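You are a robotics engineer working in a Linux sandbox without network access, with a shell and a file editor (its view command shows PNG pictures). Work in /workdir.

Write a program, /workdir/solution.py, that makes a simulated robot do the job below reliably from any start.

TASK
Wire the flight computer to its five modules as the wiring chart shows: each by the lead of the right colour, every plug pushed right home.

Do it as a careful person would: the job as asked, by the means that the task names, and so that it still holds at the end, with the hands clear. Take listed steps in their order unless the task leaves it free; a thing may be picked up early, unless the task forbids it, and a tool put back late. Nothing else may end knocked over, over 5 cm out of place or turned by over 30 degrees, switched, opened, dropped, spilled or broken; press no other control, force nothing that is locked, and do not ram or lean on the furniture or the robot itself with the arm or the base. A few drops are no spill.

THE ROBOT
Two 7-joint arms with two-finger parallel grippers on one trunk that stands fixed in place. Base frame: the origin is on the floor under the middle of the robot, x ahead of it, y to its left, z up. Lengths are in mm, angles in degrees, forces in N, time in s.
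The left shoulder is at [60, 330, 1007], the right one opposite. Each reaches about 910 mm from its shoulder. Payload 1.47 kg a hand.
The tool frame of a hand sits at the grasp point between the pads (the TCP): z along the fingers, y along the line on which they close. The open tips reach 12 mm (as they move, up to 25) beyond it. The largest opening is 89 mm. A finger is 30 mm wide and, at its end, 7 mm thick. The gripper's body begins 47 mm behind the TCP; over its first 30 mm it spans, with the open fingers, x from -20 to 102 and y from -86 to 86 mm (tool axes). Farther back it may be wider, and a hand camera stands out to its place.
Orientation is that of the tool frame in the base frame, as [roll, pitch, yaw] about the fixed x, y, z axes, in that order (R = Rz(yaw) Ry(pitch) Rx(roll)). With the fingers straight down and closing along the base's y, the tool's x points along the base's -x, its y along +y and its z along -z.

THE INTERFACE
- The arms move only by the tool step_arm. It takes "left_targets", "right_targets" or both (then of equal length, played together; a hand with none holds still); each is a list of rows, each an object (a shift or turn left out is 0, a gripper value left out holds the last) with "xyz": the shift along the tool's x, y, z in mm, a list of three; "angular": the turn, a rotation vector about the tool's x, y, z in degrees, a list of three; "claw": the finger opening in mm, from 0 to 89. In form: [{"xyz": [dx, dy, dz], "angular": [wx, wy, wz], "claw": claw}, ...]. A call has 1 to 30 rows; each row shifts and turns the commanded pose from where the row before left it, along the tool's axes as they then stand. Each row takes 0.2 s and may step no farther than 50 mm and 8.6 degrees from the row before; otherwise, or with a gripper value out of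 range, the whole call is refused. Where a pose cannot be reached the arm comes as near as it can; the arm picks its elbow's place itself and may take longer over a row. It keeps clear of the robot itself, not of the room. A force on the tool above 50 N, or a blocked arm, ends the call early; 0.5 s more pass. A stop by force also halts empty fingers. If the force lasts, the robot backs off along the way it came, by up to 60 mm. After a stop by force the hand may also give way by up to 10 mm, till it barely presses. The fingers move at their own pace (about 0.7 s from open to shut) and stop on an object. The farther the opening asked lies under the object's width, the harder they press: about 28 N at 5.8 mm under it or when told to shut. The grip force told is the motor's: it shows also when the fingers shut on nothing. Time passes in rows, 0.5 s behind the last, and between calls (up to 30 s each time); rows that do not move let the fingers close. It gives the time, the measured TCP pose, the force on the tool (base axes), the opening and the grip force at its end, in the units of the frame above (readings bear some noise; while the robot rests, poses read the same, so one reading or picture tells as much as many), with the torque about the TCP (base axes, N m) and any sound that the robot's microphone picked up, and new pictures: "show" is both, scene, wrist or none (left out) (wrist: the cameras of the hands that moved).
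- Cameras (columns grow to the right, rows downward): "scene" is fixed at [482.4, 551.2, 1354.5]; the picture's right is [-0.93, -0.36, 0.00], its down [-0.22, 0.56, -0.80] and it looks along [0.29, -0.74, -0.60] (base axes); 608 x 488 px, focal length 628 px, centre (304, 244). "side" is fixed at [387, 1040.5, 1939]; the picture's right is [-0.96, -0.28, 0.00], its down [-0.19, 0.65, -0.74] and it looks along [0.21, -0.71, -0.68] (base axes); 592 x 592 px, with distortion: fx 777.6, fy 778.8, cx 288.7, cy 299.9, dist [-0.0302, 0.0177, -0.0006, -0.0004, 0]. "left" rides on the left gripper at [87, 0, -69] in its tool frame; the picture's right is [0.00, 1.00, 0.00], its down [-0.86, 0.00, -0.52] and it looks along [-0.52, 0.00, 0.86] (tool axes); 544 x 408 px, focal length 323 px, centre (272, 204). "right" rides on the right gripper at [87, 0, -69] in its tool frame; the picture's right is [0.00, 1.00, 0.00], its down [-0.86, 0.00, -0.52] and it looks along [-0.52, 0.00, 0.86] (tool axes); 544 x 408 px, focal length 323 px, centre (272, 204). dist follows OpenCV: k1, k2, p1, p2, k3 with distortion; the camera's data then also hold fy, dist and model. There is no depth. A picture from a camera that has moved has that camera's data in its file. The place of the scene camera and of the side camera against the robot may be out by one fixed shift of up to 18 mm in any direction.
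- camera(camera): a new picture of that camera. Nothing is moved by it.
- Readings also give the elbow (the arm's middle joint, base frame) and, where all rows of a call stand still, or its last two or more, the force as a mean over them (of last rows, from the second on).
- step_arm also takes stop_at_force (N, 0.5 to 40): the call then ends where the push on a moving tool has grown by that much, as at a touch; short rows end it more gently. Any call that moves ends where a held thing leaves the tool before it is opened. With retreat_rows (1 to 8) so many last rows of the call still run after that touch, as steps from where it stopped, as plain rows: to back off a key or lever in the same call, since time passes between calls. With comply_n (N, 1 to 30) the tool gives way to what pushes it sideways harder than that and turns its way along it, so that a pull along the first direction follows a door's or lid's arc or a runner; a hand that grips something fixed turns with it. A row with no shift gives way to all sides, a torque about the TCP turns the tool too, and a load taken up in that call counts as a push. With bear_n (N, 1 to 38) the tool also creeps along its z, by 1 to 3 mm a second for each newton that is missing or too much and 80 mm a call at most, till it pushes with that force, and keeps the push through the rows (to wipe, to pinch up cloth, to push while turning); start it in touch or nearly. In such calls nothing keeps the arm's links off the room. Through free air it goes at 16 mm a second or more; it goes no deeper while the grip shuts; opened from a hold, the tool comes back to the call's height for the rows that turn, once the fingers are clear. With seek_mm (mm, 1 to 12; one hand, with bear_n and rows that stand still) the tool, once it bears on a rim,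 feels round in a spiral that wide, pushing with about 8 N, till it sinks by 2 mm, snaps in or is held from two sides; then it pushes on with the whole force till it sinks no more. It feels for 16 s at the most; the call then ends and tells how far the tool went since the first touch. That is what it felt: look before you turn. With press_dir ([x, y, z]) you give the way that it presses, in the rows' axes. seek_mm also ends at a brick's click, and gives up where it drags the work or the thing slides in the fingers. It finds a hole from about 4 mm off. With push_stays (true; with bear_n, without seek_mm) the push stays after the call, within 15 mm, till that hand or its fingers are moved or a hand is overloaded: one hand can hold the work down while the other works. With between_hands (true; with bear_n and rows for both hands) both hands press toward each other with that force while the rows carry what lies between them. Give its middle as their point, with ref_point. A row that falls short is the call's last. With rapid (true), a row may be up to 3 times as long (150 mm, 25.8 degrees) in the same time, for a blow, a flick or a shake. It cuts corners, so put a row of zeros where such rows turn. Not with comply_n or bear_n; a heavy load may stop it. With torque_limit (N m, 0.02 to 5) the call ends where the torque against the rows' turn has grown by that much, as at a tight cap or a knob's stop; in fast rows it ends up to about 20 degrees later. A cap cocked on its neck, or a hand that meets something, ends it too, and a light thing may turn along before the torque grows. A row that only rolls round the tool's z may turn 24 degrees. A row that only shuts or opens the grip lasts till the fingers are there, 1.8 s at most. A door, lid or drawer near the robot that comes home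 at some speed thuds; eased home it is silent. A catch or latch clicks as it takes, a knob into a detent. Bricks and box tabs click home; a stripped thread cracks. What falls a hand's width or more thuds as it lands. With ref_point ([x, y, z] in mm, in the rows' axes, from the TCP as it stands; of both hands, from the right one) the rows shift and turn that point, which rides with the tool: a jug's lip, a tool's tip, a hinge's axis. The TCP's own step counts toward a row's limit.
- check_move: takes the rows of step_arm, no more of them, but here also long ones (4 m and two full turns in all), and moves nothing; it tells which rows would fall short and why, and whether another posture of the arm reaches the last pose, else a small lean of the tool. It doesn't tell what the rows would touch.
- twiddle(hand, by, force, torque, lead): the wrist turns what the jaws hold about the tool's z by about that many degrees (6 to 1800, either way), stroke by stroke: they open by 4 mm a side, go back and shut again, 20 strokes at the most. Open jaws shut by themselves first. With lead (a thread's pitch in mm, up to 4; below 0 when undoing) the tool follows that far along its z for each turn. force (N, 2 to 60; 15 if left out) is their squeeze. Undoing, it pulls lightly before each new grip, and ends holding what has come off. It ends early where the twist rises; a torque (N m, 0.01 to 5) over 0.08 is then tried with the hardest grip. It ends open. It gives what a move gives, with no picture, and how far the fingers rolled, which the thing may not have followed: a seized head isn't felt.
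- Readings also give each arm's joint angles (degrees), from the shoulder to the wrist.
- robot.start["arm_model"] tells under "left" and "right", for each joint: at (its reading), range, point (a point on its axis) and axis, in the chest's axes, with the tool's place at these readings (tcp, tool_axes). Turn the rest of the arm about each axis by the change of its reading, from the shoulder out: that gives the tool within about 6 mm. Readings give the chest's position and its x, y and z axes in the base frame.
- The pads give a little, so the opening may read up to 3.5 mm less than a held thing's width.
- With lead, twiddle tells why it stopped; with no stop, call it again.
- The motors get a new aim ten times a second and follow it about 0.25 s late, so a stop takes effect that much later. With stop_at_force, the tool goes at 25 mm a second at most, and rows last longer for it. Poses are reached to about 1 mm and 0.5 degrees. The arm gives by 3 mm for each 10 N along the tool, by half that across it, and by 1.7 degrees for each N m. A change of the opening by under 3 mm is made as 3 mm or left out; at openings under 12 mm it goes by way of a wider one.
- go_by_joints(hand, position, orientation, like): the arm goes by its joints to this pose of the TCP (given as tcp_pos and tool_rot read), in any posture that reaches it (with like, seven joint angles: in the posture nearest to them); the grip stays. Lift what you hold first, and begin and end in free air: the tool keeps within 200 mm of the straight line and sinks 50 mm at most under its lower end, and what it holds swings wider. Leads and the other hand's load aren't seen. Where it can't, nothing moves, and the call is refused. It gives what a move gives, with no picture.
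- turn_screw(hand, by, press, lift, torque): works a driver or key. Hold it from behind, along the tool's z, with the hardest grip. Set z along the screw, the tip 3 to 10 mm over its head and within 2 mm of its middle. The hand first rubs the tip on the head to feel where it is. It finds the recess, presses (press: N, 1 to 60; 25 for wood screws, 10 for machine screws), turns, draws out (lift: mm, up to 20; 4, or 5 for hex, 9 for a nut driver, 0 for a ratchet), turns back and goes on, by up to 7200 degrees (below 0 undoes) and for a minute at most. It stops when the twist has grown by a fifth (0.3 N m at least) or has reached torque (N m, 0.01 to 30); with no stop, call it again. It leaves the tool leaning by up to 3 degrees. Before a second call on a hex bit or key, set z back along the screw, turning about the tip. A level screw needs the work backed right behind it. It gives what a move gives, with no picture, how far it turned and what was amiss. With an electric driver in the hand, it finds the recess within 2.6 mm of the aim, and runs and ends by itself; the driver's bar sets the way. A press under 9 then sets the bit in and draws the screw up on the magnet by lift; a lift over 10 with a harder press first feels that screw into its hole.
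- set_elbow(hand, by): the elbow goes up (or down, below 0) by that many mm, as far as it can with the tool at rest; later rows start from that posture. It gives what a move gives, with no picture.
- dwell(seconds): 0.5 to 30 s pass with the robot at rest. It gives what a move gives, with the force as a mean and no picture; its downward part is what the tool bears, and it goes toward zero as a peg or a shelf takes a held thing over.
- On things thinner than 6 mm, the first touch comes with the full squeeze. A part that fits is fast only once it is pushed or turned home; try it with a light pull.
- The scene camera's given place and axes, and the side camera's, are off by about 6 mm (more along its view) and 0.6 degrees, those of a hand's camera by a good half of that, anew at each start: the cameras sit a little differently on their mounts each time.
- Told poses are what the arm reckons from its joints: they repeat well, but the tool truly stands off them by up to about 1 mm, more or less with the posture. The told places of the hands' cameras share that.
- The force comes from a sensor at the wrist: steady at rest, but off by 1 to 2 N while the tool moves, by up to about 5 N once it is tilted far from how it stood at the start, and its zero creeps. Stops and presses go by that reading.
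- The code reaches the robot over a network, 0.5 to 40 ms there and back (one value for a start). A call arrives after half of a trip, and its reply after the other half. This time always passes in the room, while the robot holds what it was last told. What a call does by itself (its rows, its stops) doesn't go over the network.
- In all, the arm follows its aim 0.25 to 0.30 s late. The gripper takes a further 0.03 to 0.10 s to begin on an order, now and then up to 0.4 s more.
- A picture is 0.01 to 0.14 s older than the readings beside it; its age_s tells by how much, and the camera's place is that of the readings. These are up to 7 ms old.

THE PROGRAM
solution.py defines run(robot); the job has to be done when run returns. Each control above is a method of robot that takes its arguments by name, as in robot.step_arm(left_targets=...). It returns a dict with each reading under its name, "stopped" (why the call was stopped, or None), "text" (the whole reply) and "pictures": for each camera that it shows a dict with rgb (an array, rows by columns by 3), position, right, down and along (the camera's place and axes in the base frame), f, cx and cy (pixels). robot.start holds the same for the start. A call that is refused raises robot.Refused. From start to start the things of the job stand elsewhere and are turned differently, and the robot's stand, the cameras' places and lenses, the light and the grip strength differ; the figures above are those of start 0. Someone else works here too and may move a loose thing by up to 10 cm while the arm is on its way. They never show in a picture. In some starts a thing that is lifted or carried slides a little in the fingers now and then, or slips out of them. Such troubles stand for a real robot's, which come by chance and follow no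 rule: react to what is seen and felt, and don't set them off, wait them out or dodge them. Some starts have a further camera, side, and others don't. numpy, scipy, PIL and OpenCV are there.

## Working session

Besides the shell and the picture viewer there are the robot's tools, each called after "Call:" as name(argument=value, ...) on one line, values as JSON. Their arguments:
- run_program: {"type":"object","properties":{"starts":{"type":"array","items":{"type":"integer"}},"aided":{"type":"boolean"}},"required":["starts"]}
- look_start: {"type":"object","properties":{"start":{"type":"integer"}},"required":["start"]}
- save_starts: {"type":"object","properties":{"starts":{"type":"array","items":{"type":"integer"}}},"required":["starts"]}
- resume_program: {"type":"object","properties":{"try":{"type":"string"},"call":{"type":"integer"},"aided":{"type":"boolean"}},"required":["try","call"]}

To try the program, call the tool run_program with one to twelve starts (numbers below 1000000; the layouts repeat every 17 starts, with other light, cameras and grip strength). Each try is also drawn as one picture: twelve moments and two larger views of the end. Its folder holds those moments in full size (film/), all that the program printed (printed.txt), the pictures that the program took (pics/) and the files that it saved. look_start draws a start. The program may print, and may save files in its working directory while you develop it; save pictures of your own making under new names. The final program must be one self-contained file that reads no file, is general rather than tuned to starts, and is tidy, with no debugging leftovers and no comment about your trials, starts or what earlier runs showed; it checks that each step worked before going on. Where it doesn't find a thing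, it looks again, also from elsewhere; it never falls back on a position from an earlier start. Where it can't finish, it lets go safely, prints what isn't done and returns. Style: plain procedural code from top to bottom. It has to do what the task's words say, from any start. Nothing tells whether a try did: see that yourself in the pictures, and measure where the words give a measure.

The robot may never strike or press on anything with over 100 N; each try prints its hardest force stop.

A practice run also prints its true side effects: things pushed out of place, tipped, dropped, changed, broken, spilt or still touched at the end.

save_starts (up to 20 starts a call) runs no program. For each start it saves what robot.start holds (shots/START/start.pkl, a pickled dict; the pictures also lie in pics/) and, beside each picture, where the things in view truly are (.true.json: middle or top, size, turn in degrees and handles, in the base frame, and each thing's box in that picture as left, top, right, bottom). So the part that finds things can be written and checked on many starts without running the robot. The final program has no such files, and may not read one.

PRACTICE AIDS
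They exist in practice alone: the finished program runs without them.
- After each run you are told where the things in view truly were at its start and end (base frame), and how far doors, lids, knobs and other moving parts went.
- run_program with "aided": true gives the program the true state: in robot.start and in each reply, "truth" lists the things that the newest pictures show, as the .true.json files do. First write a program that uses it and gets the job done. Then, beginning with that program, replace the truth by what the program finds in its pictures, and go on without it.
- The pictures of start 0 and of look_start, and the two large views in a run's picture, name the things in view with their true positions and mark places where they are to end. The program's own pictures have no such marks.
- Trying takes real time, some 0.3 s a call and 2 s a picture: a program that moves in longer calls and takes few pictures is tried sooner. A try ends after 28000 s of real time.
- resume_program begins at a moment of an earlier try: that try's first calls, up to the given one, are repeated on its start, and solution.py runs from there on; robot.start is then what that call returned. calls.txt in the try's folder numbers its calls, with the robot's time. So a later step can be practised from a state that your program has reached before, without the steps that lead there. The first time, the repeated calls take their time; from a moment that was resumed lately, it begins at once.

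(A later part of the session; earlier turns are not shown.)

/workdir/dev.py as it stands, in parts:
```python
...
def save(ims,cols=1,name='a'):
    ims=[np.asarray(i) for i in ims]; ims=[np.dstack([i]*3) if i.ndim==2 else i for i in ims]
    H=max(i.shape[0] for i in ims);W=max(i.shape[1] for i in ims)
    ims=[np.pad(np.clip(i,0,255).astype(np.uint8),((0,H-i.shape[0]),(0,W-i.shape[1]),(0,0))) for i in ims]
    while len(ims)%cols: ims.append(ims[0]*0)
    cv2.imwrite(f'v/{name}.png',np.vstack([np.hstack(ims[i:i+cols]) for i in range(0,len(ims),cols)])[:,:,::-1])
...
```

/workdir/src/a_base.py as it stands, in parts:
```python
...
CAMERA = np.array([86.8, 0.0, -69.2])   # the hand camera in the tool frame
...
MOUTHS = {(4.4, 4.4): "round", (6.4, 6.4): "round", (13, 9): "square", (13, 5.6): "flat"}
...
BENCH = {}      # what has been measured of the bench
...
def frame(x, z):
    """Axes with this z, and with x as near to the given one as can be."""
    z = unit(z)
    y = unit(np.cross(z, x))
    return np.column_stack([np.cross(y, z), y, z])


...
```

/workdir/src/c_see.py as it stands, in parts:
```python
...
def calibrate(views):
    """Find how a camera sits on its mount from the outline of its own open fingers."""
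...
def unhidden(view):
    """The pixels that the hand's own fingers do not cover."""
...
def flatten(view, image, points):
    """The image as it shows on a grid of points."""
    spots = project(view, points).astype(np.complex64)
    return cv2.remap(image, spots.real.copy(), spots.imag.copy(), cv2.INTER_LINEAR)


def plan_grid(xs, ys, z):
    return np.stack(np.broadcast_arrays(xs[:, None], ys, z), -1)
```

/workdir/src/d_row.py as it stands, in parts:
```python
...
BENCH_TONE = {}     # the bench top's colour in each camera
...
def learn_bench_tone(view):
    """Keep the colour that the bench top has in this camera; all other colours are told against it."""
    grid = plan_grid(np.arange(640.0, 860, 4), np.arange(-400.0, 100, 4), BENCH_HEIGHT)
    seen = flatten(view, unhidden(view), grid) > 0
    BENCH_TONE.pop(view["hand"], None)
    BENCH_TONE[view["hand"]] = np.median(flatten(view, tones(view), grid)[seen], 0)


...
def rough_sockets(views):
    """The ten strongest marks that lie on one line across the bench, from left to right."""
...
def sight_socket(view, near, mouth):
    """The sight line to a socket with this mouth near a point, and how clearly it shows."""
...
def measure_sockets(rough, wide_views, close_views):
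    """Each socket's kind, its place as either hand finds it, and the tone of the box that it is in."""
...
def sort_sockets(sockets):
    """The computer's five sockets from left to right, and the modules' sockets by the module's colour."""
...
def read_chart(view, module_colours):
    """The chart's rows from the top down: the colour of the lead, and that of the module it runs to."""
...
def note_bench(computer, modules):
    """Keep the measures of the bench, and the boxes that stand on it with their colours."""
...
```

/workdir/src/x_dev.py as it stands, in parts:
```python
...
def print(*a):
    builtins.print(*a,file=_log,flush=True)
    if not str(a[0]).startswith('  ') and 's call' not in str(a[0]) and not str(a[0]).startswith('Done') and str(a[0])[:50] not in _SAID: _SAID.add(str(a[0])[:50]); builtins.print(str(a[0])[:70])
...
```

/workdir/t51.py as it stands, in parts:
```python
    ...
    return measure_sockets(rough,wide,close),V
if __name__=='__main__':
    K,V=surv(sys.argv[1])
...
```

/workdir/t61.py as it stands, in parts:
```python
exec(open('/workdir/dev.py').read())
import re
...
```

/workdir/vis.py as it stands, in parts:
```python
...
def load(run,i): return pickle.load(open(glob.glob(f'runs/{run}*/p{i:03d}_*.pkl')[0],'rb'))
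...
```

Call:
run_program(starts=[2006,2007,2008,2009,2010,2011,2012,2013,2014,2015,2016,2017])

```text
start 2006: the program ran to its end; ended at 155 s after 133 calls; force stops 0; side effects: none; picture: runs/047_start2006/film.png
truly, at the start (base frame, mm): white lead middle [793.0, 135.0, 744.0]; white plug middle [681.0, 156.0, 745.0], turned -87.0 degrees; white plug middle [690.0, 100.0, 745.0], turned -86.0 degrees; yellow lead middle [818.0, 47.0, 744.0]; yellow plug middle [708.0, 41.0, 746.0], turned -71.0 degrees; yellow plug middle [719.0, -15.0, 746.0], turned -72.0 degrees; green lead middle [805.0, -101.0, 743.0]; green plug middle [695.0, -71.0, 746.0], turned -91.0 degrees; green plug middle [694.0, -127.0, 746.0], turned -91.0 degrees; blue lead middle [845.0, -226.0, 743.0]; blue plug middle [742.0, -180.0, 746.0], turned -87.0 degrees; blue plug middle [745.0, -236.0, 746.0], turned -87.0 degrees; red lead middle [841.0, -380.0, 743.0]; red plug middle [758.0, -355.0, 746.0], turned -117.0 degrees; red plug middle [732.0, -405.0, 746.0], turned -117.0 degrees; red tape gun middle [464.0, 349.0, 769.0], turned 2.0 degrees
truly, at the end (base frame, mm): white lead middle [793.0, 135.0, 744.0]; white plug middle [681.0, 156.0, 745.0], turned -87.0 degrees; white plug middle [690.0, 100.0, 745.0], turned -86.0 degrees; yellow lead middle [818.0, 47.0, 744.0]; yellow plug middle [708.0, 41.0, 746.0], turned -71.0 degrees; yellow plug middle [719.0, -15.0, 746.0], turned -72.0 degrees; green lead middle [805.0, -101.0, 743.0]; green plug middle [695.0, -71.0, 746.0], turned -91.0 degrees; green plug middle [694.0, -127.0, 746.0], turned -91.0 degrees; blue lead middle [845.0, -226.0, 743.0]; blue plug middle [742.0, -180.0,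 746.0], turned -87.0 degrees; blue plug middle [745.0, -236.0, 746.0], turned -87.0 degrees; red lead middle [841.0, -380.0, 743.0]; red plug middle [758.0, -355.0, 746.0], turned -117.0 degrees; red plug middle [732.0, -405.0, 746.0], turned -117.0 degrees; red tape gun middle [464.0, 349.0, 769.0], turned 2.0 degrees
Trouble: the chart joins sockets of different kinds
Trouble: the chart joins sockets of different kinds
Trouble: the chart joins sockets of different kinds
Not done: the sockets or the chart could not be made out, so nothing is wired.

start 2007: the program ran to its end; ended at 669 s after 480 calls; force stops 0; side effects: none; picture: runs/047_start2007/film.png
truly, at the start (base frame, mm): white lead middle [826.0, 221.0, 743.0]; white plug middle [722.0, 262.0, 745.0], turned -97.0 degrees; white plug middle [715.0, 207.0, 745.0], turned -97.0 degrees; yellow lead middle [801.0, 114.0, 743.0]; yellow plug middle [687.0, 126.0, 746.0], turned -82.0 degrees; yellow plug middle [695.0, 70.0, 746.0], turned -82.0 degrees; green lead middle [788.0, 9.0, 743.0]; green plug middle [679.0, -22.0, 746.0], turned -60.0 degrees; green plug middle [707.0, -70.0, 746.0], turned -60.0 degrees; blue lead middle [790.0, -155.0, 743.0]; blue plug middle [689.0, -129.0, 746.0], turned -107.0 degrees; blue plug middle [673.0, -182.0, 746.0], turned -107.0 degrees; red lead middle [842.0, -245.0, 743.0]; red plug middle [740.0, -195.0, 746.0], turned -84.0 degrees; red plug middle [746.0, -250.0, 746.0], turned -85.0 degrees; red tape gun middle [464.0, 449.0, 769.0], turned 2.0 degrees
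truly, at the end (base frame, mm): white lead middle [522.0, -146.0, 814.0]; white plug middle [581.0, -215.0, 784.0], turned 0.0 degrees; white plug middle [583.0, -67.0, 784.0], turned 179.0 degrees; yellow lead middle [633.0, -49.0, 808.0]; yellow plug middle [583.0, 56.0, 781.0], turned 179.0 degrees; yellow plug middle [583.0, -140.0, 781.0], turned 0.0 degrees; green lead middle [625.0, -161.0, 826.0]; green plug middle [583.0, -26.0, 781.0], turned 180.0 degrees; green plug middle [583.0, -290.0, 782.0], turned 0.0 degrees; blue lead middle [534.0, 155.0, 827.0]; blue plug middle [583.0, 97.0, 781.0], turned 0.0 degrees; blue plug middle [583.0, 170.0, 781.0], turned 179.0 degrees; red lead middle [618.0, 123.0, 800.0]; red plug middle [583.0, 245.0, 783.0], turned 89.0 degrees; red plug middle [583.0, 15.0, 783.0], turned -1.0 degrees; red tape gun middle [464.0, 449.0, 769.0], turned 2.0 degrees
Done: the white lead, with 2 of its 2 plugs home.
Done: the yellow lead, with 2 of its 2 plugs home.
Done: the red lead, with 2 of its 2 plugs home.
Done: the green lead, with 2 of its 2 plugs home.
Done: the blue lead, with 2 of its 2 plugs home.

start 2008: the program ran to its end; ended at 709 s after 497 calls; force stops 0; side effects: none; picture: runs/047_start2008/film.png
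truly, at the start (base frame, mm): white lead middle [802.0, 180.0, 744.0]; white plug middle [714.0, 250.0, 745.0], turned -113.0 degrees; white plug middle [692.0, 198.0, 745.0], turned -113.0 degrees; yellow lead middle [808.0, 135.0, 743.0]; yellow plug middle [692.0, 156.0, 746.0], turned -90.0 degrees; yellow plug middle [702.0, 101.0, 746.0], turned -87.0 degrees; green lead middle [794.0, 5.0, 743.0]; green plug middle [680.0, 6.0, 746.0], turned -77.0 degrees; green plug middle [693.0, -48.0, 746.0], turned -77.0 degrees; blue lead middle [834.0, -146.0, 743.0]; blue plug middle [730.0, -119.0, 746.0], turned -99.0 degrees; blue plug middle [722.0, -175.0, 746.0], turned -99.0 degrees; red lead middle [814.0, -329.0, 743.0]; red plug middle [724.0, -263.0, 746.0], turned -111.0 degrees; red plug middle [703.0, -315.0, 746.0], turned -111.0 degrees; red tape gun middle [464.0, 449.0, 769.0], turned 2.0 degrees
truly, at the end (base frame, mm): white lead middle [525.0, -147.0, 812.0]; white plug middle [583.0, -215.0, 784.0], turned -1.0 degrees; white plug middle [583.0, -67.0, 784.0], turned 179.0 degrees; yellow lead middle [635.0, -47.0, 810.0]; yellow plug middle [583.0, -140.0, 781.0], turned 180.0 degrees; yellow plug middle [583.0, 56.0, 781.0], turned -1.0 degrees; green lead middle [625.0, -161.0, 828.0]; green plug middle [583.0, -26.0, 781.0], turned 179.0 degrees; green plug middle [583.0, -290.0, 781.0], turned 0.0 degrees; blue lead middle [638.0, 162.0, 846.0]; blue plug middle [583.0, 170.0, 781.0], turned 180.0 degrees; blue plug middle [583.0, 97.0, 781.0], turned 0.0 degrees; red lead middle [634.0, 134.0, 826.0]; red plug middle [583.0, 245.0, 783.0], turned 179.0 degrees; red plug middle [584.0, 15.0, 783.0], turned -2.0 degrees; red tape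 gun middle [464.0, 449.0, 769.0], turned 2.0 degrees
Done: the white lead, with 2 of its 2 plugs home.
Done: the yellow lead, with 2 of its 2 plugs home.
Done: the red lead, with 2 of its 2 plugs home.
Done: the green lead, with 2 of its 2 plugs home.
Done: the blue lead, with 2 of its 2 plugs home.

start 2009: the program ran to its end; ended at 725 s after 522 calls; force stops 0; side effects: none; picture: runs/047_start2009/film.png
truly, at the start (base frame, mm): white lead middle [771.0, 180.0, 743.0]; white plug middle [660.0, 191.0, 745.0], turned -81.0 degrees; white plug middle [668.0, 136.0, 745.0], turned -81.0 degrees; yellow lead middle [804.0, -28.0, 743.0]; yellow plug middle [706.0, 31.0, 746.0], turned -107.0 degrees; yellow plug middle [690.0, -23.0, 746.0], turned -107.0 degrees; green lead middle [830.0, -140.0, 743.0]; green plug middle [740.0, -70.0, 746.0], turned -112.0 degrees; green plug middle [719.0, -122.0, 746.0], turned -112.0 degrees; blue lead middle [856.0, -216.0, 744.0]; blue plug middle [757.0, -185.0, 746.0], turned -55.0 degrees; blue plug middle [790.0, -231.0, 746.0], turned -55.0 degrees; red lead middle [781.0, -347.0, 743.0]; red plug middle [669.0, -346.0, 746.0], turned -76.0 degrees; red plug middle [683.0, -401.0, 746.0], turned -76.0 degrees; red tape gun middle [464.0, 349.0, 769.0], turned 2.0 degrees
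truly, at the end (base frame, mm): white lead middle [529.0, -247.0, 824.0]; white plug middle [583.0, -315.0, 784.0], turned 0.0 degrees; white plug middle [583.0, -167.0, 783.0], turned -180.0 degrees; yellow lead middle [639.0, -147.0, 814.0]; yellow plug middle [583.0, -44.0, 781.0], turned 180.0 degrees; yellow plug middle [583.0, -240.0, 781.0], turned 0.0 degrees; green lead middle [626.0, -262.0, 829.0]; green plug middle [583.0, -126.0, 781.0], turned 180.0 degrees; green plug middle [583.0, -390.0, 782.0], turned -1.0 degrees; blue lead middle [642.0, 15.0, 817.0]; blue plug middle [583.0, 70.0, 781.0], turned 90.0 degrees; blue plug middle [583.0, -3.0, 781.0], turned 0.0 degrees; red lead middle [629.0, 34.0, 817.0]; red plug middle [583.0, 145.0, 783.0], turned -179.0 degrees; red plug middle [583.0, -85.0, 783.0], turned 0.0 degrees; red tape gun middle [464.0, 349.0, 769.0], turned 2.0 degrees
Done: the white lead, with 2 of its 2 plugs home.
Done: the yellow lead, with 2 of its 2 plugs home.
Done: the red lead, with 2 of its 2 plugs home.
Done: the green lead, with 2 of its 2 plugs home.
Done: the blue lead, with 2 of its 2 plugs home.

start 2010: the program ran to its end; ended at 803 s after 578 calls; force stops 0; side effects: none; picture: runs/047_start2010/film.png
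truly, at the start (base frame, mm): white lead middle [804.0, 143.0, 743.0]; white plug middle [693.0, 134.0, 745.0], turned -71.0 degrees; white plug middle [711.0, 81.0, 745.0], turned -71.0 degrees; yellow lead middle [790.0, -44.0, 743.0]; yellow plug middle [685.0, -2.0, 746.0], turned -98.0 degrees; yellow plug middle [677.0, -58.0, 746.0], turned -97.0 degrees; green lead middle [821.0, -136.0, 743.0]; green plug middle [714.0, -96.0, 746.0], turned -96.0 degrees; green plug middle [708.0, -151.0, 746.0], turned -96.0 degrees; blue lead middle [781.0, -228.0, 743.0]; blue plug middle [670.0, -201.0, 746.0], turned -89.0 degrees; blue plug middle [670.0, -257.0, 746.0], turned -89.0 degrees; red lead middle [820.0, -396.0, 743.0]; red plug middle [742.0, -316.0, 746.0], turned -121.0 degrees; red plug middle [713.0, -364.0, 746.0], turned -121.0 degrees; red tape gun middle [464.0, 349.0, 769.0], turned 2.0 degrees
truly, at the end (base frame, mm): white lead middle [525.0, -247.0, 815.0]; white plug middle [583.0, -315.0, 783.0], turned 1.0 degrees; white plug middle [583.0, -167.0, 783.0], turned -180.0 degrees; yellow lead middle [633.0, -148.0, 810.0]; yellow plug middle [583.0, -44.0, 781.0], turned -180.0 degrees; yellow plug middle [583.0, -240.0, 781.0], turned 0.0 degrees; green lead middle [626.0, -260.0, 827.0]; green plug middle [583.0, -126.0, 782.0], turned -179.0 degrees; green plug middle [583.0, -390.0, 782.0], turned 0.0 degrees; blue lead middle [535.0, 58.0, 862.0]; blue plug middle [583.0, -3.0, 781.0], turned 0.0 degrees; blue plug middle [583.0, 70.0, 781.0], turned 179.0 degrees; red lead middle [536.0, 33.0, 811.0]; red plug middle [583.0, -85.0, 783.0], turned 1.0 degrees; red plug middle [583.0, 145.0, 783.0], turned -180.0 degrees; red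 tape gun middle [464.0, 349.0, 769.0], turned 2.0 degrees
Trouble: the plug did not snap in
Done: the white lead, with 2 of its 2 plugs home.
Done: the yellow lead, with 2 of its 2 plugs home.
Done: the red lead, with 2 of its 2 plugs home.
Done: the green lead, with 2 of its 2 plugs home.
Done: the blue lead, with 2 of its 2 plugs home.

start 2011: the program ran to its end; ended at 692 s after 501 calls; force stops 0; side effects: none; picture: runs/047_start2011/film.png
truly, at the start (base frame, mm): white lead middle [813.0, 65.0, 743.0]; white plug middle [715.0, 120.0, 745.0], turned -104.0 degrees; white plug middle [702.0, 66.0, 746.0], turned -106.0 degrees; yellow lead middle [809.0, 18.0, 744.0]; yellow plug middle [695.0, 24.0, 746.0], turned -81.0 degrees; yellow plug middle [706.0, -31.0, 746.0], turned -79.0 degrees; green lead middle [801.0, -134.0, 744.0]; green plug middle [702.0, -79.0, 746.0], turned -106.0 degrees; green plug middle [688.0, -133.0, 746.0], turned -103.0 degrees; blue lead middle [820.0, -208.0, 744.0]; blue plug middle [709.0, -233.0, 746.0], turned -65.0 degrees; blue plug middle [733.0, -280.0, 746.0], turned -64.0 degrees; red lead middle [799.0, -446.0, 743.0]; red plug middle [718.0, -369.0, 746.0], turned -119.0 degrees; red plug middle [691.0, -418.0, 746.0], turned -119.0 degrees; red tape gun middle [464.0, 349.0, 769.0], turned 2.0 degrees
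truly, at the end (base frame, mm): white lead middle [643.0, -248.0, 817.0]; white plug middle [583.0, -167.0, 784.0], turned 180.0 degrees; white plug middle [582.0, -315.0, 784.0], turned 0.0 degrees; yellow lead middle [540.0, -143.0, 797.0]; yellow plug middle [583.0, -44.0, 781.0], turned -1.0 degrees; yellow plug middle [583.0, -240.0, 781.0], turned 179.0 degrees; green lead middle [626.0, -261.0, 825.0]; green plug middle [583.0, -126.0, 781.0], turned 180.0 degrees; green plug middle [583.0, -390.0, 781.0], turned 0.0 degrees; blue lead middle [580.0, 65.0, 884.0]; blue plug middle [583.0, 70.0, 781.0], turned -90.0 degrees; blue plug middle [583.0, -3.0, 781.0], turned -90.0 degrees; red lead middle [536.0, 33.0, 808.0]; red plug middle [583.0, -85.0, 783.0], turned 1.0 degrees; red plug middle [582.0, 145.0, 783.0], turned -179.0 degrees; red tape gun middle [464.0, 349.0, 769.0], turned 2.0 degrees
Done: the white lead, with 2 of its 2 plugs home.
Done: the yellow lead, with 2 of its 2 plugs home.
Done: the red lead, with 2 of its 2 plugs home.
Done: the green lead, with 2 of its 2 plugs home.
Done: the blue lead, with 2 of its 2 plugs home.

start 2012: the program ran to its end; ended at 728 s after 520 calls; force stops 0; side effects: none; picture: runs/047_start2012/film.png
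truly, at the start (base frame, mm): white lead middle [825.0, 104.0, 744.0]; white plug middle [723.0, 154.0, 745.0], turned -103.0 degrees; white plug middle [714.0, 97.0, 745.0], turned -102.0 degrees; yellow lead middle [779.0, 64.0, 743.0]; yellow plug middle [674.0, 21.0, 746.0], turned -55.0 degrees; yellow plug middle [708.0, -24.0, 746.0], turned -55.0 degrees; green lead middle [832.0, -110.0, 743.0]; green plug middle [722.0, -72.0, 746.0], turned -84.0 degrees; green plug middle [728.0, -128.0, 746.0], turned -84.0 degrees; blue lead middle [853.0, -233.0, 742.0]; blue plug middle [751.0, -203.0, 746.0], turned -81.0 degrees; blue plug middle [760.0, -259.0, 746.0], turned -81.0 degrees; red lead middle [822.0, -359.0, 743.0]; red plug middle [728.0, -297.0, 746.0], turned -109.0 degrees; red plug middle [710.0, -350.0, 746.0], turned -109.0 degrees; red tape gun middle [464.0, 349.0, 769.0], turned 2.0 degrees
truly, at the end (base frame, mm): white lead middle [527.0, -247.0, 821.0]; white plug middle [583.0, -315.0, 784.0], turned 0.0 degrees; white plug middle [583.0, -167.0, 783.0], turned 179.0 degrees; yellow lead middle [638.0, -147.0, 819.0]; yellow plug middle [583.0, -44.0, 781.0], turned 180.0 degrees; yellow plug middle [583.0, -240.0, 781.0], turned -1.0 degrees; green lead middle [624.0, -265.0, 832.0]; green plug middle [583.0, -126.0, 781.0], turned -180.0 degrees; green plug middle [583.0, -390.0, 781.0], turned 0.0 degrees; blue lead middle [563.0, 83.0, 853.0]; blue plug middle [583.0, -3.0, 781.0], turned 0.0 degrees; blue plug middle [583.0, 70.0, 781.0], turned 91.0 degrees; red lead middle [633.0, 33.0, 828.0]; red plug middle [583.0, 145.0, 783.0], turned 177.0 degrees; red plug middle [583.0, -85.0, 783.0], turned 0.0 degrees; red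 tape gun middle [464.0, 349.0, 769.0], turned 2.0 degrees
Done: the white lead, with 2 of its 2 plugs home.
Done: the yellow lead, with 2 of its 2 plugs home.
Done: the red lead, with 2 of its 2 plugs home.
Done: the green lead, with 2 of its 2 plugs home.
Done: the blue lead, with 2 of its 2 plugs home.

start 2013: the program ran to its end; ended at 955 s after 645 calls; force stops 0; side effects: none; picture: runs/047_start2013/film.png
truly, at the start (base frame, mm): white lead middle [827.0, 99.0, 743.0]; white plug middle [718.0, 77.0, 745.0], turned -64.0 degrees; white plug middle [743.0, 26.0, 745.0], turned -64.0 degrees; yellow lead middle [810.0, -97.0, 745.0]; yellow plug middle [720.0, -36.0, 746.0], turned -110.0 degrees; yellow plug middle [698.0, -69.0, 746.0], turned -113.0 degrees; green lead middle [796.0, -147.0, 743.0]; green plug middle [681.0, -135.0, 746.0], turned -83.0 degrees; green plug middle [692.0, -190.0, 746.0], turned -83.0 degrees; blue lead middle [777.0, -323.0, 743.0]; blue plug middle [676.0, -271.0, 746.0], turned -103.0 degrees; blue plug middle [663.0, -325.0, 746.0], turned -103.0 degrees; red lead middle [846.0, -394.0, 743.0]; red plug middle [744.0, -373.0, 746.0], turned -86.0 degrees; red plug middle [747.0, -429.0, 746.0], turned -87.0 degrees; red tape gun middle [464.0, 299.0, 769.0], turned 2.0 degrees
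truly, at the end (base frame, mm): white lead middle [635.0, -296.0, 809.0]; white plug middle [583.0, -217.0, 783.0], turned -180.0 degrees; white plug middle [583.0, -365.0, 784.0], turned 0.0 degrees; yellow lead middle [634.0, -198.0, 808.0]; yellow plug middle [583.0, -94.0, 781.0], turned -180.0 degrees; yellow plug middle [583.0, -290.0, 781.0], turned 0.0 degrees; green lead middle [622.0, -312.0, 829.0]; green plug middle [583.0, -440.0, 782.0], turned -180.0 degrees; green plug middle [583.0, -176.0, 782.0], turned 0.0 degrees; blue lead middle [529.0, 7.0, 854.0]; blue plug middle [583.0, -53.0, 781.0], turned 0.0 degrees; blue plug middle [583.0, 20.0, 781.0], turned 179.0 degrees; red lead middle [633.0, -14.0, 826.0]; red plug middle [582.0, 95.0, 784.0], turned -180.0 degrees; red plug middle [583.0, -135.0, 783.0], turned 0.0 degrees; yellow camera box middle [385.0, 415.0, 758.0], turned -88.0 degrees
Trouble: the plug did not snap in
Trouble: the plug did not snap in
Done: the white lead, with 2 of its 2 plugs home.
Done: the yellow lead, with 2 of its 2 plugs home.
Done: the red lead, with 2 of its 2 plugs home.
Done: the green lead, with 2 of its 2 plugs home.
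Done: the blue lead, with 2 of its 2 plugs home.

start 2014: the program ran to its end; ended at 1205 s after 848 calls; force stops 0; side effects: none; picture: runs/047_start2014/film.png
truly, at the start (base frame, mm): white lead middle [786.0, 169.0, 743.0]; white plug middle [677.0, 145.0, 745.0], turned -63.0 degrees; white plug middle [703.0, 95.0, 745.0], turned -63.0 degrees; yellow lead middle [796.0, 38.0, 743.0]; yellow plug middle [687.0, 4.0, 746.0], turned -58.0 degrees; yellow plug middle [717.0, -43.0, 746.0], turned -59.0 degrees; green lead middle [823.0, -174.0, 744.0]; green plug middle [734.0, -106.0, 746.0], turned -115.0 degrees; green plug middle [709.0, -156.0, 747.0], turned -116.0 degrees; blue lead middle [828.0, -204.0, 744.0]; blue plug middle [697.0, -200.0, 746.0], turned -84.0 degrees; blue plug middle [749.0, -271.0, 746.0], turned -73.0 degrees; red lead middle [869.0, -351.0, 742.0]; red plug middle [787.0, -320.0, 746.0], turned -75.0 degrees; red plug middle [801.0, -374.0, 746.0], turned -75.0 degrees; red tape gun middle [464.0, 349.0, 769.0], turned 2.0 degrees
truly, at the end (base frame, mm): white lead middle [525.0, -245.0, 819.0]; white plug middle [582.0, -315.0, 784.0], turned 0.0 degrees; white plug middle [583.0, -167.0, 783.0], turned 180.0 degrees; yellow lead middle [635.0, -147.0, 805.0]; yellow plug middle [583.0, -44.0, 781.0], turned 180.0 degrees; yellow plug middle [583.0, -240.0, 781.0], turned 1.0 degrees; green lead middle [541.0, -261.0, 831.0]; green plug middle [583.0, -390.0, 782.0], turned 0.0 degrees; green plug middle [583.0, -126.0, 782.0], turned 180.0 degrees; blue lead middle [581.0, 8.0, 809.0]; blue plug middle [583.0, -3.0, 781.0], turned 0.0 degrees; blue plug middle [583.0, 70.0,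 781.0], turned -91.0 degrees; red lead middle [623.0, 19.0, 803.0]; red plug middle [583.0, 145.0, 783.0], turned 90.0 degrees; red plug middle [583.0, -84.0, 783.0], turned -1.0 degrees; red tape gun middle [464.0, 349.0, 769.0], turned 2.0 degrees
Trouble: a move was stopped: stopped in row 4 (left hand): the held thing left the tool; the commanded pose is now the measured one
The white lead has slipped out of the left hand.
Trouble: the plug did not snap in
Trouble: the plug did not snap in
Trouble: the hanging plug was not taken across its thin side
Trouble: the plug did not snap in
Trouble: the hanging plug was not taken across its thin side
Trouble: the plug did not snap in
Done: the white lead, with 2 of its 2 plugs home.
Done: the yellow lead, with 2 of its 2 plugs home.
Done: the red lead, with 2 of its 2 plugs home.
Done: the green lead, with 2 of its 2 plugs home.
Done: the blue lead, with 2 of its 2 plugs home.

start 2015: the program ran to its end; ended at 910 s after 657 calls; force stops 0; side effects: none; picture: runs/047_start2015/film.png
truly, at the start (base frame, mm): white lead middle [800.0, 153.0, 744.0]; white plug middle [694.0, 188.0, 745.0], turned -93.0 degrees; white plug middle [691.0, 132.0, 745.0], turned -93.0 degrees; yellow lead middle [827.0, 63.0, 744.0]; yellow plug middle [717.0, 56.0, 746.0], turned -70.0 degrees; yellow plug middle [728.0, 0.0, 746.0], turned -72.0 degrees; green lead middle [831.0, -123.0, 743.0]; green plug middle [731.0, -85.0, 746.0], turned -105.0 degrees; green plug middle [717.0, -139.0, 746.0], turned -105.0 degrees; blue lead middle [794.0, -275.0, 743.0]; blue plug middle [693.0, -221.0, 746.0], turned -104.0 degrees; blue plug middle [679.0, -275.0, 746.0], turned -104.0 degrees; red lead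 middle [850.0, -412.0, 742.0]; red plug middle [768.0, -349.0, 746.0], turned -112.0 degrees; red plug middle [747.0, -401.0, 746.0], turned -112.0 degrees; red tape gun middle [464.0, 349.0, 769.0], turned 2.0 degrees
truly, at the end (base frame, mm): white lead middle [524.0, -250.0, 796.0]; white plug middle [582.0, -315.0, 784.0], turned 0.0 degrees; white plug middle [583.0, -167.0, 784.0], turned -179.0 degrees; yellow lead middle [552.0, -148.0, 797.0]; yellow plug middle [583.0, -44.0, 781.0], turned 0.0 degrees; yellow plug middle [583.0, -240.0, 781.0], turned 180.0 degrees; green lead middle [625.0, -257.0, 816.0]; green plug middle [583.0, -126.0, 781.0], turned 180.0 degrees; green plug middle [583.0, -390.0, 782.0], turned 0.0 degrees; blue lead middle [534.0, 58.0, 859.0]; blue plug middle [583.0, -3.0, 781.0], turned 0.0 degrees; blue plug middle [583.0, 70.0, 781.0], turned -179.0 degrees; red lead middle [530.0, 40.0, 824.0]; red plug middle [582.0, -85.0, 783.0], turned 1.0 degrees; red plug middle [583.0, 145.0, 784.0], turned 175.0 degrees; red tape gun middle [464.0, 349.0, 769.0], turned 2.0 degrees
Trouble: the plug did not snap in
Trouble: the hanging plug was not taken across its thin side
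Trouble: the hanging plug was not taken across its thin side
Done: the white lead, with 2 of its 2 plugs home.
Done: the yellow lead, with 2 of its 2 plugs home.
Done: the red lead, with 2 of its 2 plugs home.
Done: the green lead, with 2 of its 2 plugs home.
Done: the blue lead, with 2 of its 2 plugs home.

start 2016: the program ran to its end; ended at 763 s after 546 calls; force stops 0; side effects: none; picture: runs/047_start2016/film.png
truly, at the start (base frame, mm): white lead middle [825.0, 158.0, 743.0]; white plug middle [713.0, 147.0, 745.0], turned -70.0 degrees; white plug middle [733.0, 94.0, 745.0], turned -70.0 degrees; yellow lead middle [780.0, 24.0, 743.0]; yellow plug middle [666.0, 20.0, 746.0], turned -74.0 degrees; yellow plug middle [682.0, -34.0, 746.0], turned -74.0 degrees; green lead middle [829.0, -169.0, 744.0]; green plug middle [733.0, -99.0, 746.0], turned -113.0 degrees; green plug middle [720.0, -158.0, 746.0], turned -113.0 degrees; blue lead middle [826.0, -255.0, 744.0]; blue plug middle [719.0, -218.0, 746.0], turned -95.0 degrees; blue plug middle [710.0, -280.0, 746.0], turned -91.0 degrees; red lead middle [860.0, -337.0, 743.0]; red plug middle [787.0, -253.0, 746.0], turned -88.0 degrees; red plug middle [789.0, -309.0, 746.0], turned -88.0 degrees; red tape gun middle [464.0, 349.0, 769.0], turned 2.0 degrees
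truly, at the end (base frame, mm): white lead middle [524.0, -246.0, 813.0]; white plug middle [582.0, -315.0, 784.0], turned 0.0 degrees; white plug middle [583.0, -167.0, 783.0], turned 180.0 degrees; yellow lead middle [631.0, -132.0, 804.0]; yellow plug middle [583.0, -44.0, 781.0], turned -180.0 degrees; yellow plug middle [583.0, -240.0, 781.0], turned -1.0 degrees; green lead middle [626.0, -261.0, 826.0]; green plug middle [583.0, -126.0, 781.0], turned 180.0 degrees; green plug middle [583.0, -390.0, 781.0], turned 0.0 degrees; blue lead middle [618.0, 28.0, 785.0]; blue plug middle [583.0, 70.0, 781.0], turned 90.0 degrees; blue plug middle [583.0, -3.0, 781.0], turned 90.0 degrees; red lead middle [622.0, 45.0, 854.0]; red plug middle [583.0, -85.0, 783.0], turned 1.0 degrees; red plug middle [583.0, 145.0, 783.0], turned 91.0 degrees; red tape gun middle [464.0, 349.0, 769.0], turned 2.0 degrees
Done: the white lead, with 2 of its 2 plugs home.
Done: the yellow lead, with 2 of its 2 plugs home.
Done: the red lead, with 2 of its 2 plugs home.
Done: the green lead, with 2 of its 2 plugs home.
Done: the blue lead, with 2 of its 2 plugs home.

start 2017: the program ran to its end; ended at 803 s after 564 calls; force stops 0; side effects: none; picture: runs/047_start2017/film.png
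truly, at the start (base frame, mm): white lead middle [801.0, 108.0, 743.0]; white plug middle [714.0, 178.0, 745.0], turned -114.0 degrees; white plug middle [691.0, 127.0, 745.0], turned -114.0 degrees; yellow lead middle [798.0, -20.0, 743.0]; yellow plug middle [699.0, 35.0, 746.0], turned -103.0 degrees; yellow plug middle [683.0, -19.0, 746.0], turned -105.0 degrees; green lead middle [807.0, -49.0, 745.0]; green plug middle [694.0, -92.0, 747.0], turned -60.0 degrees; green plug middle [736.0, -128.0, 746.0], turned -56.0 degrees; blue lead middle [846.0, -235.0, 743.0]; blue plug middle [736.0, -219.0, 746.0], turned -70.0 degrees; blue plug middle [755.0, -272.0, 746.0], turned -70.0 degrees; red lead middle [802.0, -398.0, 743.0]; red plug middle [705.0, -341.0, 746.0], turned -106.0 degrees; red plug middle [690.0, -395.0, 746.0], turned -106.0 degrees; red tape gun middle [464.0, 349.0, 769.0], turned 2.0 degrees
truly, at the end (base frame, mm): white lead middle [529.0, -247.0, 823.0]; white plug middle [583.0, -315.0, 783.0], turned 0.0 degrees; white plug middle [583.0, -167.0, 783.0], turned 178.0 degrees; yellow lead middle [639.0, -147.0, 816.0]; yellow plug middle [583.0, -44.0, 781.0], turned 180.0 degrees; yellow plug middle [583.0, -240.0, 781.0], turned 0.0 degrees; green lead middle [625.0, -262.0, 830.0]; green plug middle [583.0, -126.0, 781.0], turned 180.0 degrees; green plug middle [583.0, -390.0, 781.0], turned 0.0 degrees; blue lead middle [636.0, 33.0, 799.0]; blue plug middle [583.0, 70.0, 781.0], turned 91.0 degrees; blue plug middle [583.0, -3.0, 781.0], turned 0.0 degrees; red lead middle [536.0, 33.0, 810.0]; red plug middle [583.0, -85.0, 783.0], turned 0.0 degrees; red plug middle [583.0, 145.0, 783.0], turned 180.0 degrees; red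 tape gun middle [464.0, 349.0, 769.0], turned 2.0 degrees
Trouble: the plug did not snap in
Done: the white lead, with 2 of its 2 plugs home.
Done: the yellow lead, with 2 of its 2 plugs home.
Done: the red lead, with 2 of its 2 plugs home.
Done: the green lead, with 2 of its 2 plugs home.
Done: the blue lead, with 2 of its 2 plugs home.
```

```bash
cd /workdir; sed -n '1,/^def note_bench/p' src/d_row.py; sed -n '/^def sort_sockets/,$p' src/d_row.py; cat runs/047_start2006/pics/$(ls runs/047_start2006/pics | grep json | sed -n 6p) | head -c 600
```

```text
# ---------------------------------------------------------------- colours

# log(red / green) and log(blue / green) of each colour, over those of the bench top.
TINTS = {"white": (-0.10, 0.18), "yellow": (0.07, -0.80), "green": (-0.83, -0.28),
         "blue": (-0.51, 0.78), "red": (1.00, 0.20)}
BENCH_TONE = {}     # the bench top's colour in each camera


def tones(view):
    """Per pixel: the two tints and the lightness, all against the bench top."""
    logs = np.log(cv2.GaussianBlur(view["rgb"].astype(np.float32), (0, 0), 0.5) + 6)
    mix = np.float32([[1, 0, 1 / 3], [-1, -1, 1 / 3], [0, 1, 1 / 3]])
    return logs @ mix - BENCH_TONE.get(view["hand"], 0)


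def learn_bench_tone(view):
    """Keep the colour that the bench top has in this camera; all other colours are told against it."""
    grid = plan_grid(np.arange(640.0, 860, 4), np.arange(-400.0, 100, 4), BENCH_HEIGHT)
    seen = flatten(view, unhidden(view), grid) > 0
    BENCH_TONE.pop(view["hand"], None)
    BENCH_TONE[view["hand"]] = np.median(flatten(view, tones(view), grid)[seen], 0)


def colour_index(tone):
    """Which of the tints each tone is nearest to."""
    return np.linalg.norm(tone[..., None, :2] - np.float32(list(TINTS.values())), axis=-1).argmin(-1)


# ---------------------------------------------------------------- the sockets

def socket_marks(view, xs, ys):
    """How much each place on the plane of the modules' tops looks like a mark on a plain surface."""
    grid = plan_grid(xs, ys, BENCH_HEIGHT + MODULE_HEIGHT)
    grey = cv2.GaussianBlur(flatten(view, np.log(view["rgb"].max(2) + np.float32(15)), grid), (0, 0), 0.8)
    edge = np.hypot(*np.gradient(grey))
    inner, gap, outer = (cv2.boxFilter(edge, -1, size, normalize=False) for size in ((11, 15), (17, 19), (35, 23)))
    marks = cv2.GaussianBlur((inner / 165) / ((outer - gap) / 482 + 0.004), (0, 0), 1.5)
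    marks -= 1.5 * np.maximum(np.roll(marks, 14, 0), np.roll(marks, -14, 0))        # the edge of a box runs on
    return marks * cv2.erode(flatten(view, unhidden(view), grid), np.ones((25, 37), np.uint8))


def rough_sockets(views):
    """The ten strongest marks that lie on one line across the bench, from left to right."""
    xs, ys = np.arange(480.0, 700), np.arange(-620.0, 400)
    marks = np.max([socket_marks(view, xs, ys) for view in views], 0)
    rows, columns = np.nonzero((marks == ndimage.maximum_filter(marks, (21, 61))) & (marks > 1.5))
    found = np.column_stack([xs[rows], ys[columns], np.full(len(rows), BENCH_HEIGHT + MODULE_HEIGHT)])
    strength, best = marks[rows, columns], []
    for a, b in itertools.combinations(found, 2):
        if abs(a[1] - b[1]) > 150:
            near = np.nonzero(np.abs((found - a) @ unit(np.cross(b - a, Z))) < 6)[0]
            best = max(best, near[np.argsort(-strength[near])[:10]], key=lambda picks: strength[picks].sum())
    if len(best) < 10:
        raise Trouble("the ten sockets are not in sight")
    return sorted(found[best], key=lambda point: -point[1])


def socket_outline(mouth):
    """A filter that answers to the edge of a socket with this mouth, at 5 px a mm."""
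    x, y = np.abs(np.mgrid[-45:46, -45:46] / 5)
    long, short = np.array(mouth) / 2
    outside = np.hypot(x, y) - long if long == short else np.maximum(x - long, y - short)
    edge = outside * np.exp(-(outside / 0.7) ** 2)
    return np.float32(np.where(edge > 0, edge / edge[edge > 0].sum(), -edge / edge[edge < 0].sum()))


def sight_socket(view, near, mouth):
    """The sight line to a socket with this mouth near a point, and how clearly it shows."""
    offsets = np.arange(-17, 17.1, 0.2)
    grid = plan_grid(near[0] + offsets, near[1] + offsets, near[2])
    if not flatten(view, unhidden(view), grid).all():
        return None, 0
    grey = flatten(view, view["rgb"].max(2) + np.float32(15), grid)
    answer = np.abs(cv2.matchTemplate(grey / grey.mean(), socket_outline(mouth), cv2.TM_CCORR))
    row, column = np.unravel_index(answer.argmax(), answer.shape)
    return sight_line(view, project(view, grid[row + 45, column + 45])), answer.max()


def measure_sockets(rough, wide_views, close_views):
    """Each socket's kind, its place as either hand finds it, and the tone of the box that it is in."""
    sockets, heights = [], {hand: [] for hand in HANDS}
    for near in rough:
        views = [view for view in close_views if abs(view["tool"][0][1] - near[1]) < 115]
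        sights = {mouth: [sight_socket(view, near, mouth) for view in views] for mouth in MOUTHS}
        mouth = max(MOUTHS, key=lambda mouth: sum(clear for _, clear in sights[mouth]))
        lines = {hand: [line for view, (line, clear) in zip(views, sights[mouth])
                        if clear > 0.07 and view["hand"] == hand] for hand in HANDS}
        if not any(lines.values()):
            raise Trouble(f"no socket shows near {np.round(near)}")
        for hand in HANDS:
            if len(lines[hand]) > 1 and crossing(lines[hand])[1] < 1.5:
                heights[hand].append(crossing(lines[hand])[0][2])
        view = min(wide_views, key=lambda view: abs(view["tool"][0][1] - near[1]))
        beside = plan_grid(near[0] + np.arange(-8.0, 9, 2), near[1] + np.array([-14.0, -11, 11, 14]), near[2])
        tone = np.median(flatten(view, tones(view), beside), (0, 1))
        sockets.append({"kind": MOUTHS[mouth], "lines": lines, "tone": tone})
    if min(map(len, heights.values())) < 2:
        raise Trouble("the sockets' height is unclear")
    for socket in sockets:
        for hand, lines in socket.pop("lines").items():
            if lines:
                socket[hand] = np.median([eye + way * (np.median(heights[hand]) - eye[2]) / way[2]
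                                          for eye, way in lines], 0)
        socket["at"] = np.mean([socket[hand] for hand in HANDS if hand in socket], 0)
    return sockets


def looks_empty(socket, before, after):
    """Whether two pictures from the same place show a socket just as it was before anything was plugged in."""
    offsets = np.arange(-10, 10.1, 0.5)
    grid = plan_grid(socket["at"][0] + offsets, socket["at"][1] + offsets, socket["at"][2])
    old, new = (flatten(view, np.log(view["rgb"] + np.float32(15)), grid) for view in (before, after))
    match = cv2.matchTemplate(new, old[4:-4, 4:-4], cv2.TM_CCOEFF_NORMED).max()
    print(f"   socket {socket['at']} seen {flatten(before, unhidden(before), grid).all()} match {match:.2f}")  #DBG
    return flatten(before, unhidden(before), grid).all() and match > 0.82


def sort_sockets(sockets):
    """The computer's five sockets from left to right, and the modules' sockets by the module's colour."""
    first = min(range(6), key=lambda i: sockets[i]["at"][1] - sockets[i + 4]["at"][1])
    computer, modules = sockets[first:first + 5], {}
    grey = np.median([socket["tone"][2] for socket in computer])
    for socket in sockets[:first] + sockets[first + 5:]:
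        colour = list(TINTS)[colour_index(socket["tone"])]
        modules["black" if colour == "white" and socket["tone"][2] < grey - 0.3 else colour] = socket
    if len(modules) < 5:
        raise Trouble("the five modules cannot be told apart")
    return computer, modules


# ---------------------------------------------------------------- the chart

def read_chart(view, module_colours):
    """The chart's rows from the top down: the colour of the lead, and that of the module it runs to."""
    ys, zs = np.mean(BENCH["row_y"]) + np.arange(300.0, -400, -1), BENCH["table"] + np.arange(400.0, 35, -1)
    grid = np.stack(np.broadcast_arrays(BENCH["wall"], ys, zs[:, None]), -1)
    tone, seen = flatten(view, tones(view), grid), flatten(view, unhidden(view), grid) > 0
    coloured = seen & (np.linalg.norm(tone[..., :2] - TINTS["white"], axis=2) > 0.4)
    masks = {name: coloured & (colour_index(tone) == i) for i, name in enumerate(TINTS) if name != "white"}
    masks["black"] = seen & ~coloured & (tone[..., 2] < np.percentile(tone[seen][:, 2], 70) - 0.75)
    depth = ndimage.median_filter(coloured.sum(0), 25) / max(np.percentile(coloured.sum(0), 95), 1)
    columns = (np.abs(depth - 0.3) < 0.2, 5, TINTS), (depth > 0.6, 27, module_colours)
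    found = [{}, {}]
    for heights, (column, thickness, names) in zip(found, columns):
        for name in set(names) - {"white"}:
            cover = ndimage.uniform_filter1d(masks[name][:, column].sum(1) / max(column.sum(), 1), thickness)
            if cover.max() < 0.4:
                raise Trouble(f"nothing {name} shows on the chart")
            heights[name] = cover.argmax()
    marks = sorted([*found[0].values(), *found[1].values()])
    rows = np.array([mark for mark, before in zip(marks, [-99] + marks) if mark - before > 16])
    leads, modules = ({np.abs(rows - mark).argmin(): name for name, mark in heights.items()} for heights in found)
    if len(rows) != 5 or len(leads) != 4 or len(modules) != 4:
        raise Trouble("the chart's five rows are unclear")
    return [(leads.get(row, "white"), modules.get(row, "white")) for row in range(5)]


def note_bench(computer, modules):
def sort_sockets(sockets):
    """The computer's five sockets from left to right, and the modules' sockets by the module's colour."""
    first = min(range(6), key=lambda i: sockets[i]["at"][1] - sockets[i + 4]["at"][1])
    computer, modules = sockets[first:first + 5], {}
    grey = np.median([socket["tone"][2] for socket in computer])
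    for socket in sockets[:first] + sockets[first + 5:]:
        colour = list(TINTS)[colour_index(socket["tone"])]
        modules["black" if colour == "white" and socket["tone"][2] < grey - 0.3 else colour] = socket
    if len(modules) < 5:
        raise Trouble("the five modules cannot be told apart")
    return computer, modules


# ---------------------------------------------------------------- the chart

def read_chart(view, module_colours):
    """The chart's rows from the top down: the colour of the lead, and that of the module it runs to."""
    ys, zs = np.mean(BENCH["row_y"]) + np.arange(300.0, -400, -1), BENCH["table"] + np.arange(400.0, 35, -1)
    grid = np.stack(np.broadcast_arrays(BENCH["wall"], ys, zs[:, None]), -1)
    tone, seen = flatten(view, tones(view), grid), flatten(view, unhidden(view), grid) > 0
    coloured = seen & (np.linalg.norm(tone[..., :2] - TINTS["white"], axis=2) > 0.4)
    masks = {name: coloured & (colour_index(tone) == i) for i, name in enumerate(TINTS) if name != "white"}
    masks["black"] = seen & ~coloured & (tone[..., 2] < np.percentile(tone[seen][:, 2], 70) - 0.75)
    depth = ndimage.median_filter(coloured.sum(0), 25) / max(np.percentile(coloured.sum(0), 95), 1)
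    columns = (np.abs(depth - 0.3) < 0.2, 5, TINTS), (depth > 0.6, 27, module_colours)
    found = [{}, {}]
    for heights, (column, thickness, names) in zip(found, columns):
        for name in set(names) - {"white"}:
            cover = ndimage.uniform_filter1d(masks[name][:, column].sum(1) / max(column.sum(), 1), thickness)
            if cover.max() < 0.4:
                raise Trouble(f"nothing {name} shows on the chart")
            heights[name] = cover.argmax()
    marks = sorted([*found[0].values(), *found[1].values()])
    rows = np.array([mark for mark, before in zip(marks, [-99] + marks) if mark - before > 16])
    leads, modules = ({np.abs(rows - mark).argmin(): name for name, mark in heights.items()} for heights in found)
    if len(rows) != 5 or len(leads) != 4 or len(modules) != 4:
        raise Trouble("the chart's five rows are unclear")
    return [(leads.get(row, "white"), modules.get(row, "white")) for row in range(5)]


def note_bench(computer, modules):
    """Keep the measures of the bench, and the boxes that stand on it with their colours."""
    places = np.array(sorted((socket["at"] for socket in [*computer, *modules.values()]), key=lambda at: at[1]))
    ahead, (row_x, _, top) = unit(np.cross((places[-1] - places[0]) * (1, 1, 0), Z)), places.mean(0)
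    BENCH.update(row_x=row_x, row_y=(places[0, 1], places[-1, 1]), top=top, table=top - MODULE_HEIGHT,
                 wall=row_x + BENCH_DEPTH, axes=frame(ahead, Z), boxes=[], spans=[],
                 x=(row_x - 85, row_x + 295), y=(places[0, 1] - 250, places[-1, 1] + 55))
    for shade, socket in [("grey", computer[2]), *modules.items()]:
        width = computer[0]["at"][1] - computer[4]["at"][1] + 44 if shade == "grey" else 54
        for length, height, inset in ((66, MODULE_HEIGHT + 1, 0), (96, 4, 16)):
            middle = socket["at"] - 6 * ahead + (height / 2 - MODULE_HEIGHT) * Z
            BENCH["boxes"].append((shade, middle, np.array([length, width - inset, height])))


def ground(points):
    """The height of the bench, or of what stands fixed on it, under each point."""
    heights = np.full(points.shape[:-1], BENCH["table"])
    for _, middle, size in BENCH["boxes"]:
        inside = (np.abs((points - middle) @ BENCH["axes"]) < size / 2 + 2)[..., :2].all(-1)
        heights[inside] = np.maximum(heights[inside], middle[2] + size[2] / 2)
    return heights

{"position": [769.5, -261.9, 1060.7], "right": [-0.0028, -1.0, -0.0028], "down": [-0.8573, 0.001, 0.5148], "along": [-0.5148, 0.0039, -0.8574], "f": 323.0, "cx": 272.0, "cy": 204.0, "age_s": 0.038}
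```

```bash
cd /workdir; cat > t63.py <<'E'
exec(open('/workdir/dev.py').read())
import builtins
def loadp(f):
    j=json.load(open(f[:-4]+'.json')); v={k:np.array(w) if isinstance(w,list) else w for k,w in j.items()}
    v['rgb']=cv2.imread(f)[:,:,::-1].copy(); v['hand']='left' if 'left' in f[-9:] else 'right'
    s,c=np.sin(np.radians(31.1)),np.cos(np.radians(31.1))
    R=frame(-s*v['along']-c*v['down'],c*v['along']-s*v['down']); v['tool']=(v['position']-R@CAMERA,R); v['opening']=88.8
    return v
def pics(d): return [f for f in sorted(glob.glob(d+'/pics/*.png'),key=lambda f:int(os.path.basename(f).split('_')[0])) if '/000_' not in f and 'scene' not in f and 'side' not in f]
def prep(d,k=0):
    V=[loadp(f) for f in pics(d)[11*k:11*k+11]]; BENCH_TONE.clear(); BENCH.clear()
    wide,close=V[:2],V[2:10]
    for v in wide: calibrate([v]); learn_bench_tone(v)
    rough=rough_sockets(wide)
    for i in (0,1): calibrate([wide[i],*close[4*i:4*i+4]])
    return wide,close,rough,V[10]
def patches(close,near):
    o=np.arange(-12,12,0.2); g=plan_grid(near[0]-o,near[1]-o,near[2])
    return [flatten(v,v['rgb'],g) for v in close if abs(v['tool'][0][1]-near[1])<115 and flatten(v,unhidden(v),g).all()]
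if __name__=='__main__':
  for d,k in (('runs/047_start2006',0),('runs/047_start2006',1),('runs/047_start2006',2),('runs/046_start1084',0)):
    wide,close,rough,ch=prep(d,k); K=measure_sockets(rough,wide,close); comp,mods=sort_sockets(K); note_bench(comp,mods)
    print([s['kind'][0] for s in K],read_chart(ch,mods))
    if k==0:
        rows=[]
        for near in rough:
            P=patches(close,near)[:3]; rows.append(np.vstack(P+[np.zeros((120,120,3),np.uint8)]*(3-len(P))))
            views=[v for v in close if abs(v['tool'][0][1]-near[1])<115]
            print('  ',[[round(float(sight_socket(v,near,m)[1]),2) for v in views] for m in MOUTHS])
        globals().setdefault('IM',[]).append(np.hstack(rows))
  save(IM)
E
python t63.py
```

```text
['r', 'r', 'r', 'r', 'r', 's', 'f', 'r', 'r', 's'] [('blue', 'white'), ('yellow', 'blue'), ('red', 'red'), ('green', 'yellow'), ('white', 'black')]
   [[0.24, 0.29], [0.45, 0.52], [0.12, 0.12], [0.2, 0.22]]
   [[0.58, 0.45, 0.54], [0.32, 0.25, 0.29], [0.12, 0.13, 0.11], [0.17, 0.15, 0.16]]
   [[0.58, 0.52, 0.53, 0.36], [0.2, 0.19, 0.17, 0.13], [0.11, 0.09, 0.09, 0.08], [0.13, 0.11, 0.11, 0.09]]
   [[0.62, 0.51, 0.46, 0.29], [0.2, 0.17, 0.16, 0.11], [0.1, 0.1, 0.08, 0.07], [0.12, 0.12, 0.1, 0.08]]
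   [[0.38, 0.28, 0.24, 0.37], [0.63, 0.52, 0.29, 0.38], [0.16, 0.12, 0.09, 0.1], [0.27, 0.2, 0.13, 0.17]]
   [[0.35, 0.35, 0.25, 0.25], [0.31, 0.31, 0.24, 0.23], [0.63, 0.58, 0.41, 0.38], [0.48, 0.44, 0.35, 0.31]]
   [[0.39, 0.29, 0.27, 0.29], [0.48, 0.3, 0.28, 0.3], [0.37, 0.22, 0.23, 0.23], [0.66, 0.4, 0.38, 0.42]]
   [[0.38, 0.32], [0.17, 0.15], [0.07, 0.07], [0.09, 0.09]]
   [[0.52, 0.48], [0.36, 0.35], [0.31, 0.29], [0.42, 0.44]]
   [[0.22], [0.21], [0.41], [0.31]]
['r', 'r', 'r', 'r', 'r', 's', 'f', 'r', 'r', 's'] [('blue', 'white'), ('yellow', 'blue'), ('red', 'red'), ('green', 'yellow'), ('white', 'black')]
['r', 'r', 'r', 'r', 'r', 's', 'f', 'r', 'r', 's'] [('blue', 'white'), ('yellow', 'blue'), ('red', 'red'), ('green', 'yellow'), ('white', 'black')]
['r', 'r', 'r', 'r', 'r', 's', 'f', 'r', 'r', 's'] [('blue', 'white'), ('yellow', 'blue'), ('red', 'red'), ('green', 'yellow'), ('white', 'black')]
   [[0.26, 0.31], [0.45, 0.53], [0.13, 0.13], [0.21, 0.23]]
   [[0.45, 0.51, 0.54], [0.26, 0.29, 0.29], [0.11, 0.11, 0.1], [0.14, 0.15, 0.15]]
   [[0.49, 0.58, 0.55, 0.39], [0.16, 0.18, 0.19, 0.15], [0.08, 0.09, 0.09, 0.07], [0.1, 0.11, 0.11, 0.09]]
   [[0.55, 0.52, 0.53, 0.33], [0.18, 0.2, 0.18, 0.13], [0.1, 0.09, 0.08, 0.07], [0.11, 0.11, 0.1, 0.08]]
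   [[0.31, 0.34, 0.26, 0.31], [0.53, 0.55, 0.35, 0.39], [0.12, 0.13, 0.09, 0.1], [0.21, 0.22, 0.16, 0.17]]
   [[0.33, 0.34, 0.21, 0.25], [0.29, 0.32, 0.2, 0.23], [0.57, 0.59, 0.37, 0.43], [0.45, 0.45, 0.3, 0.34]]
   [[0.29, 0.22, 0.26, 0.27], [0.36, 0.24, 0.29, 0.3], [0.32, 0.19, 0.24, 0.23], [0.56, 0.34, 0.39, 0.43]]
   [[0.33, 0.35], [0.15, 0.15], [0.07, 0.07], [0.08, 0.09]]
   [[0.51, 0.38], [0.35, 0.31], [0.36, 0.27], [0.45, 0.43]]
   [[0.25], [0.24], [0.42], [0.32]]
```

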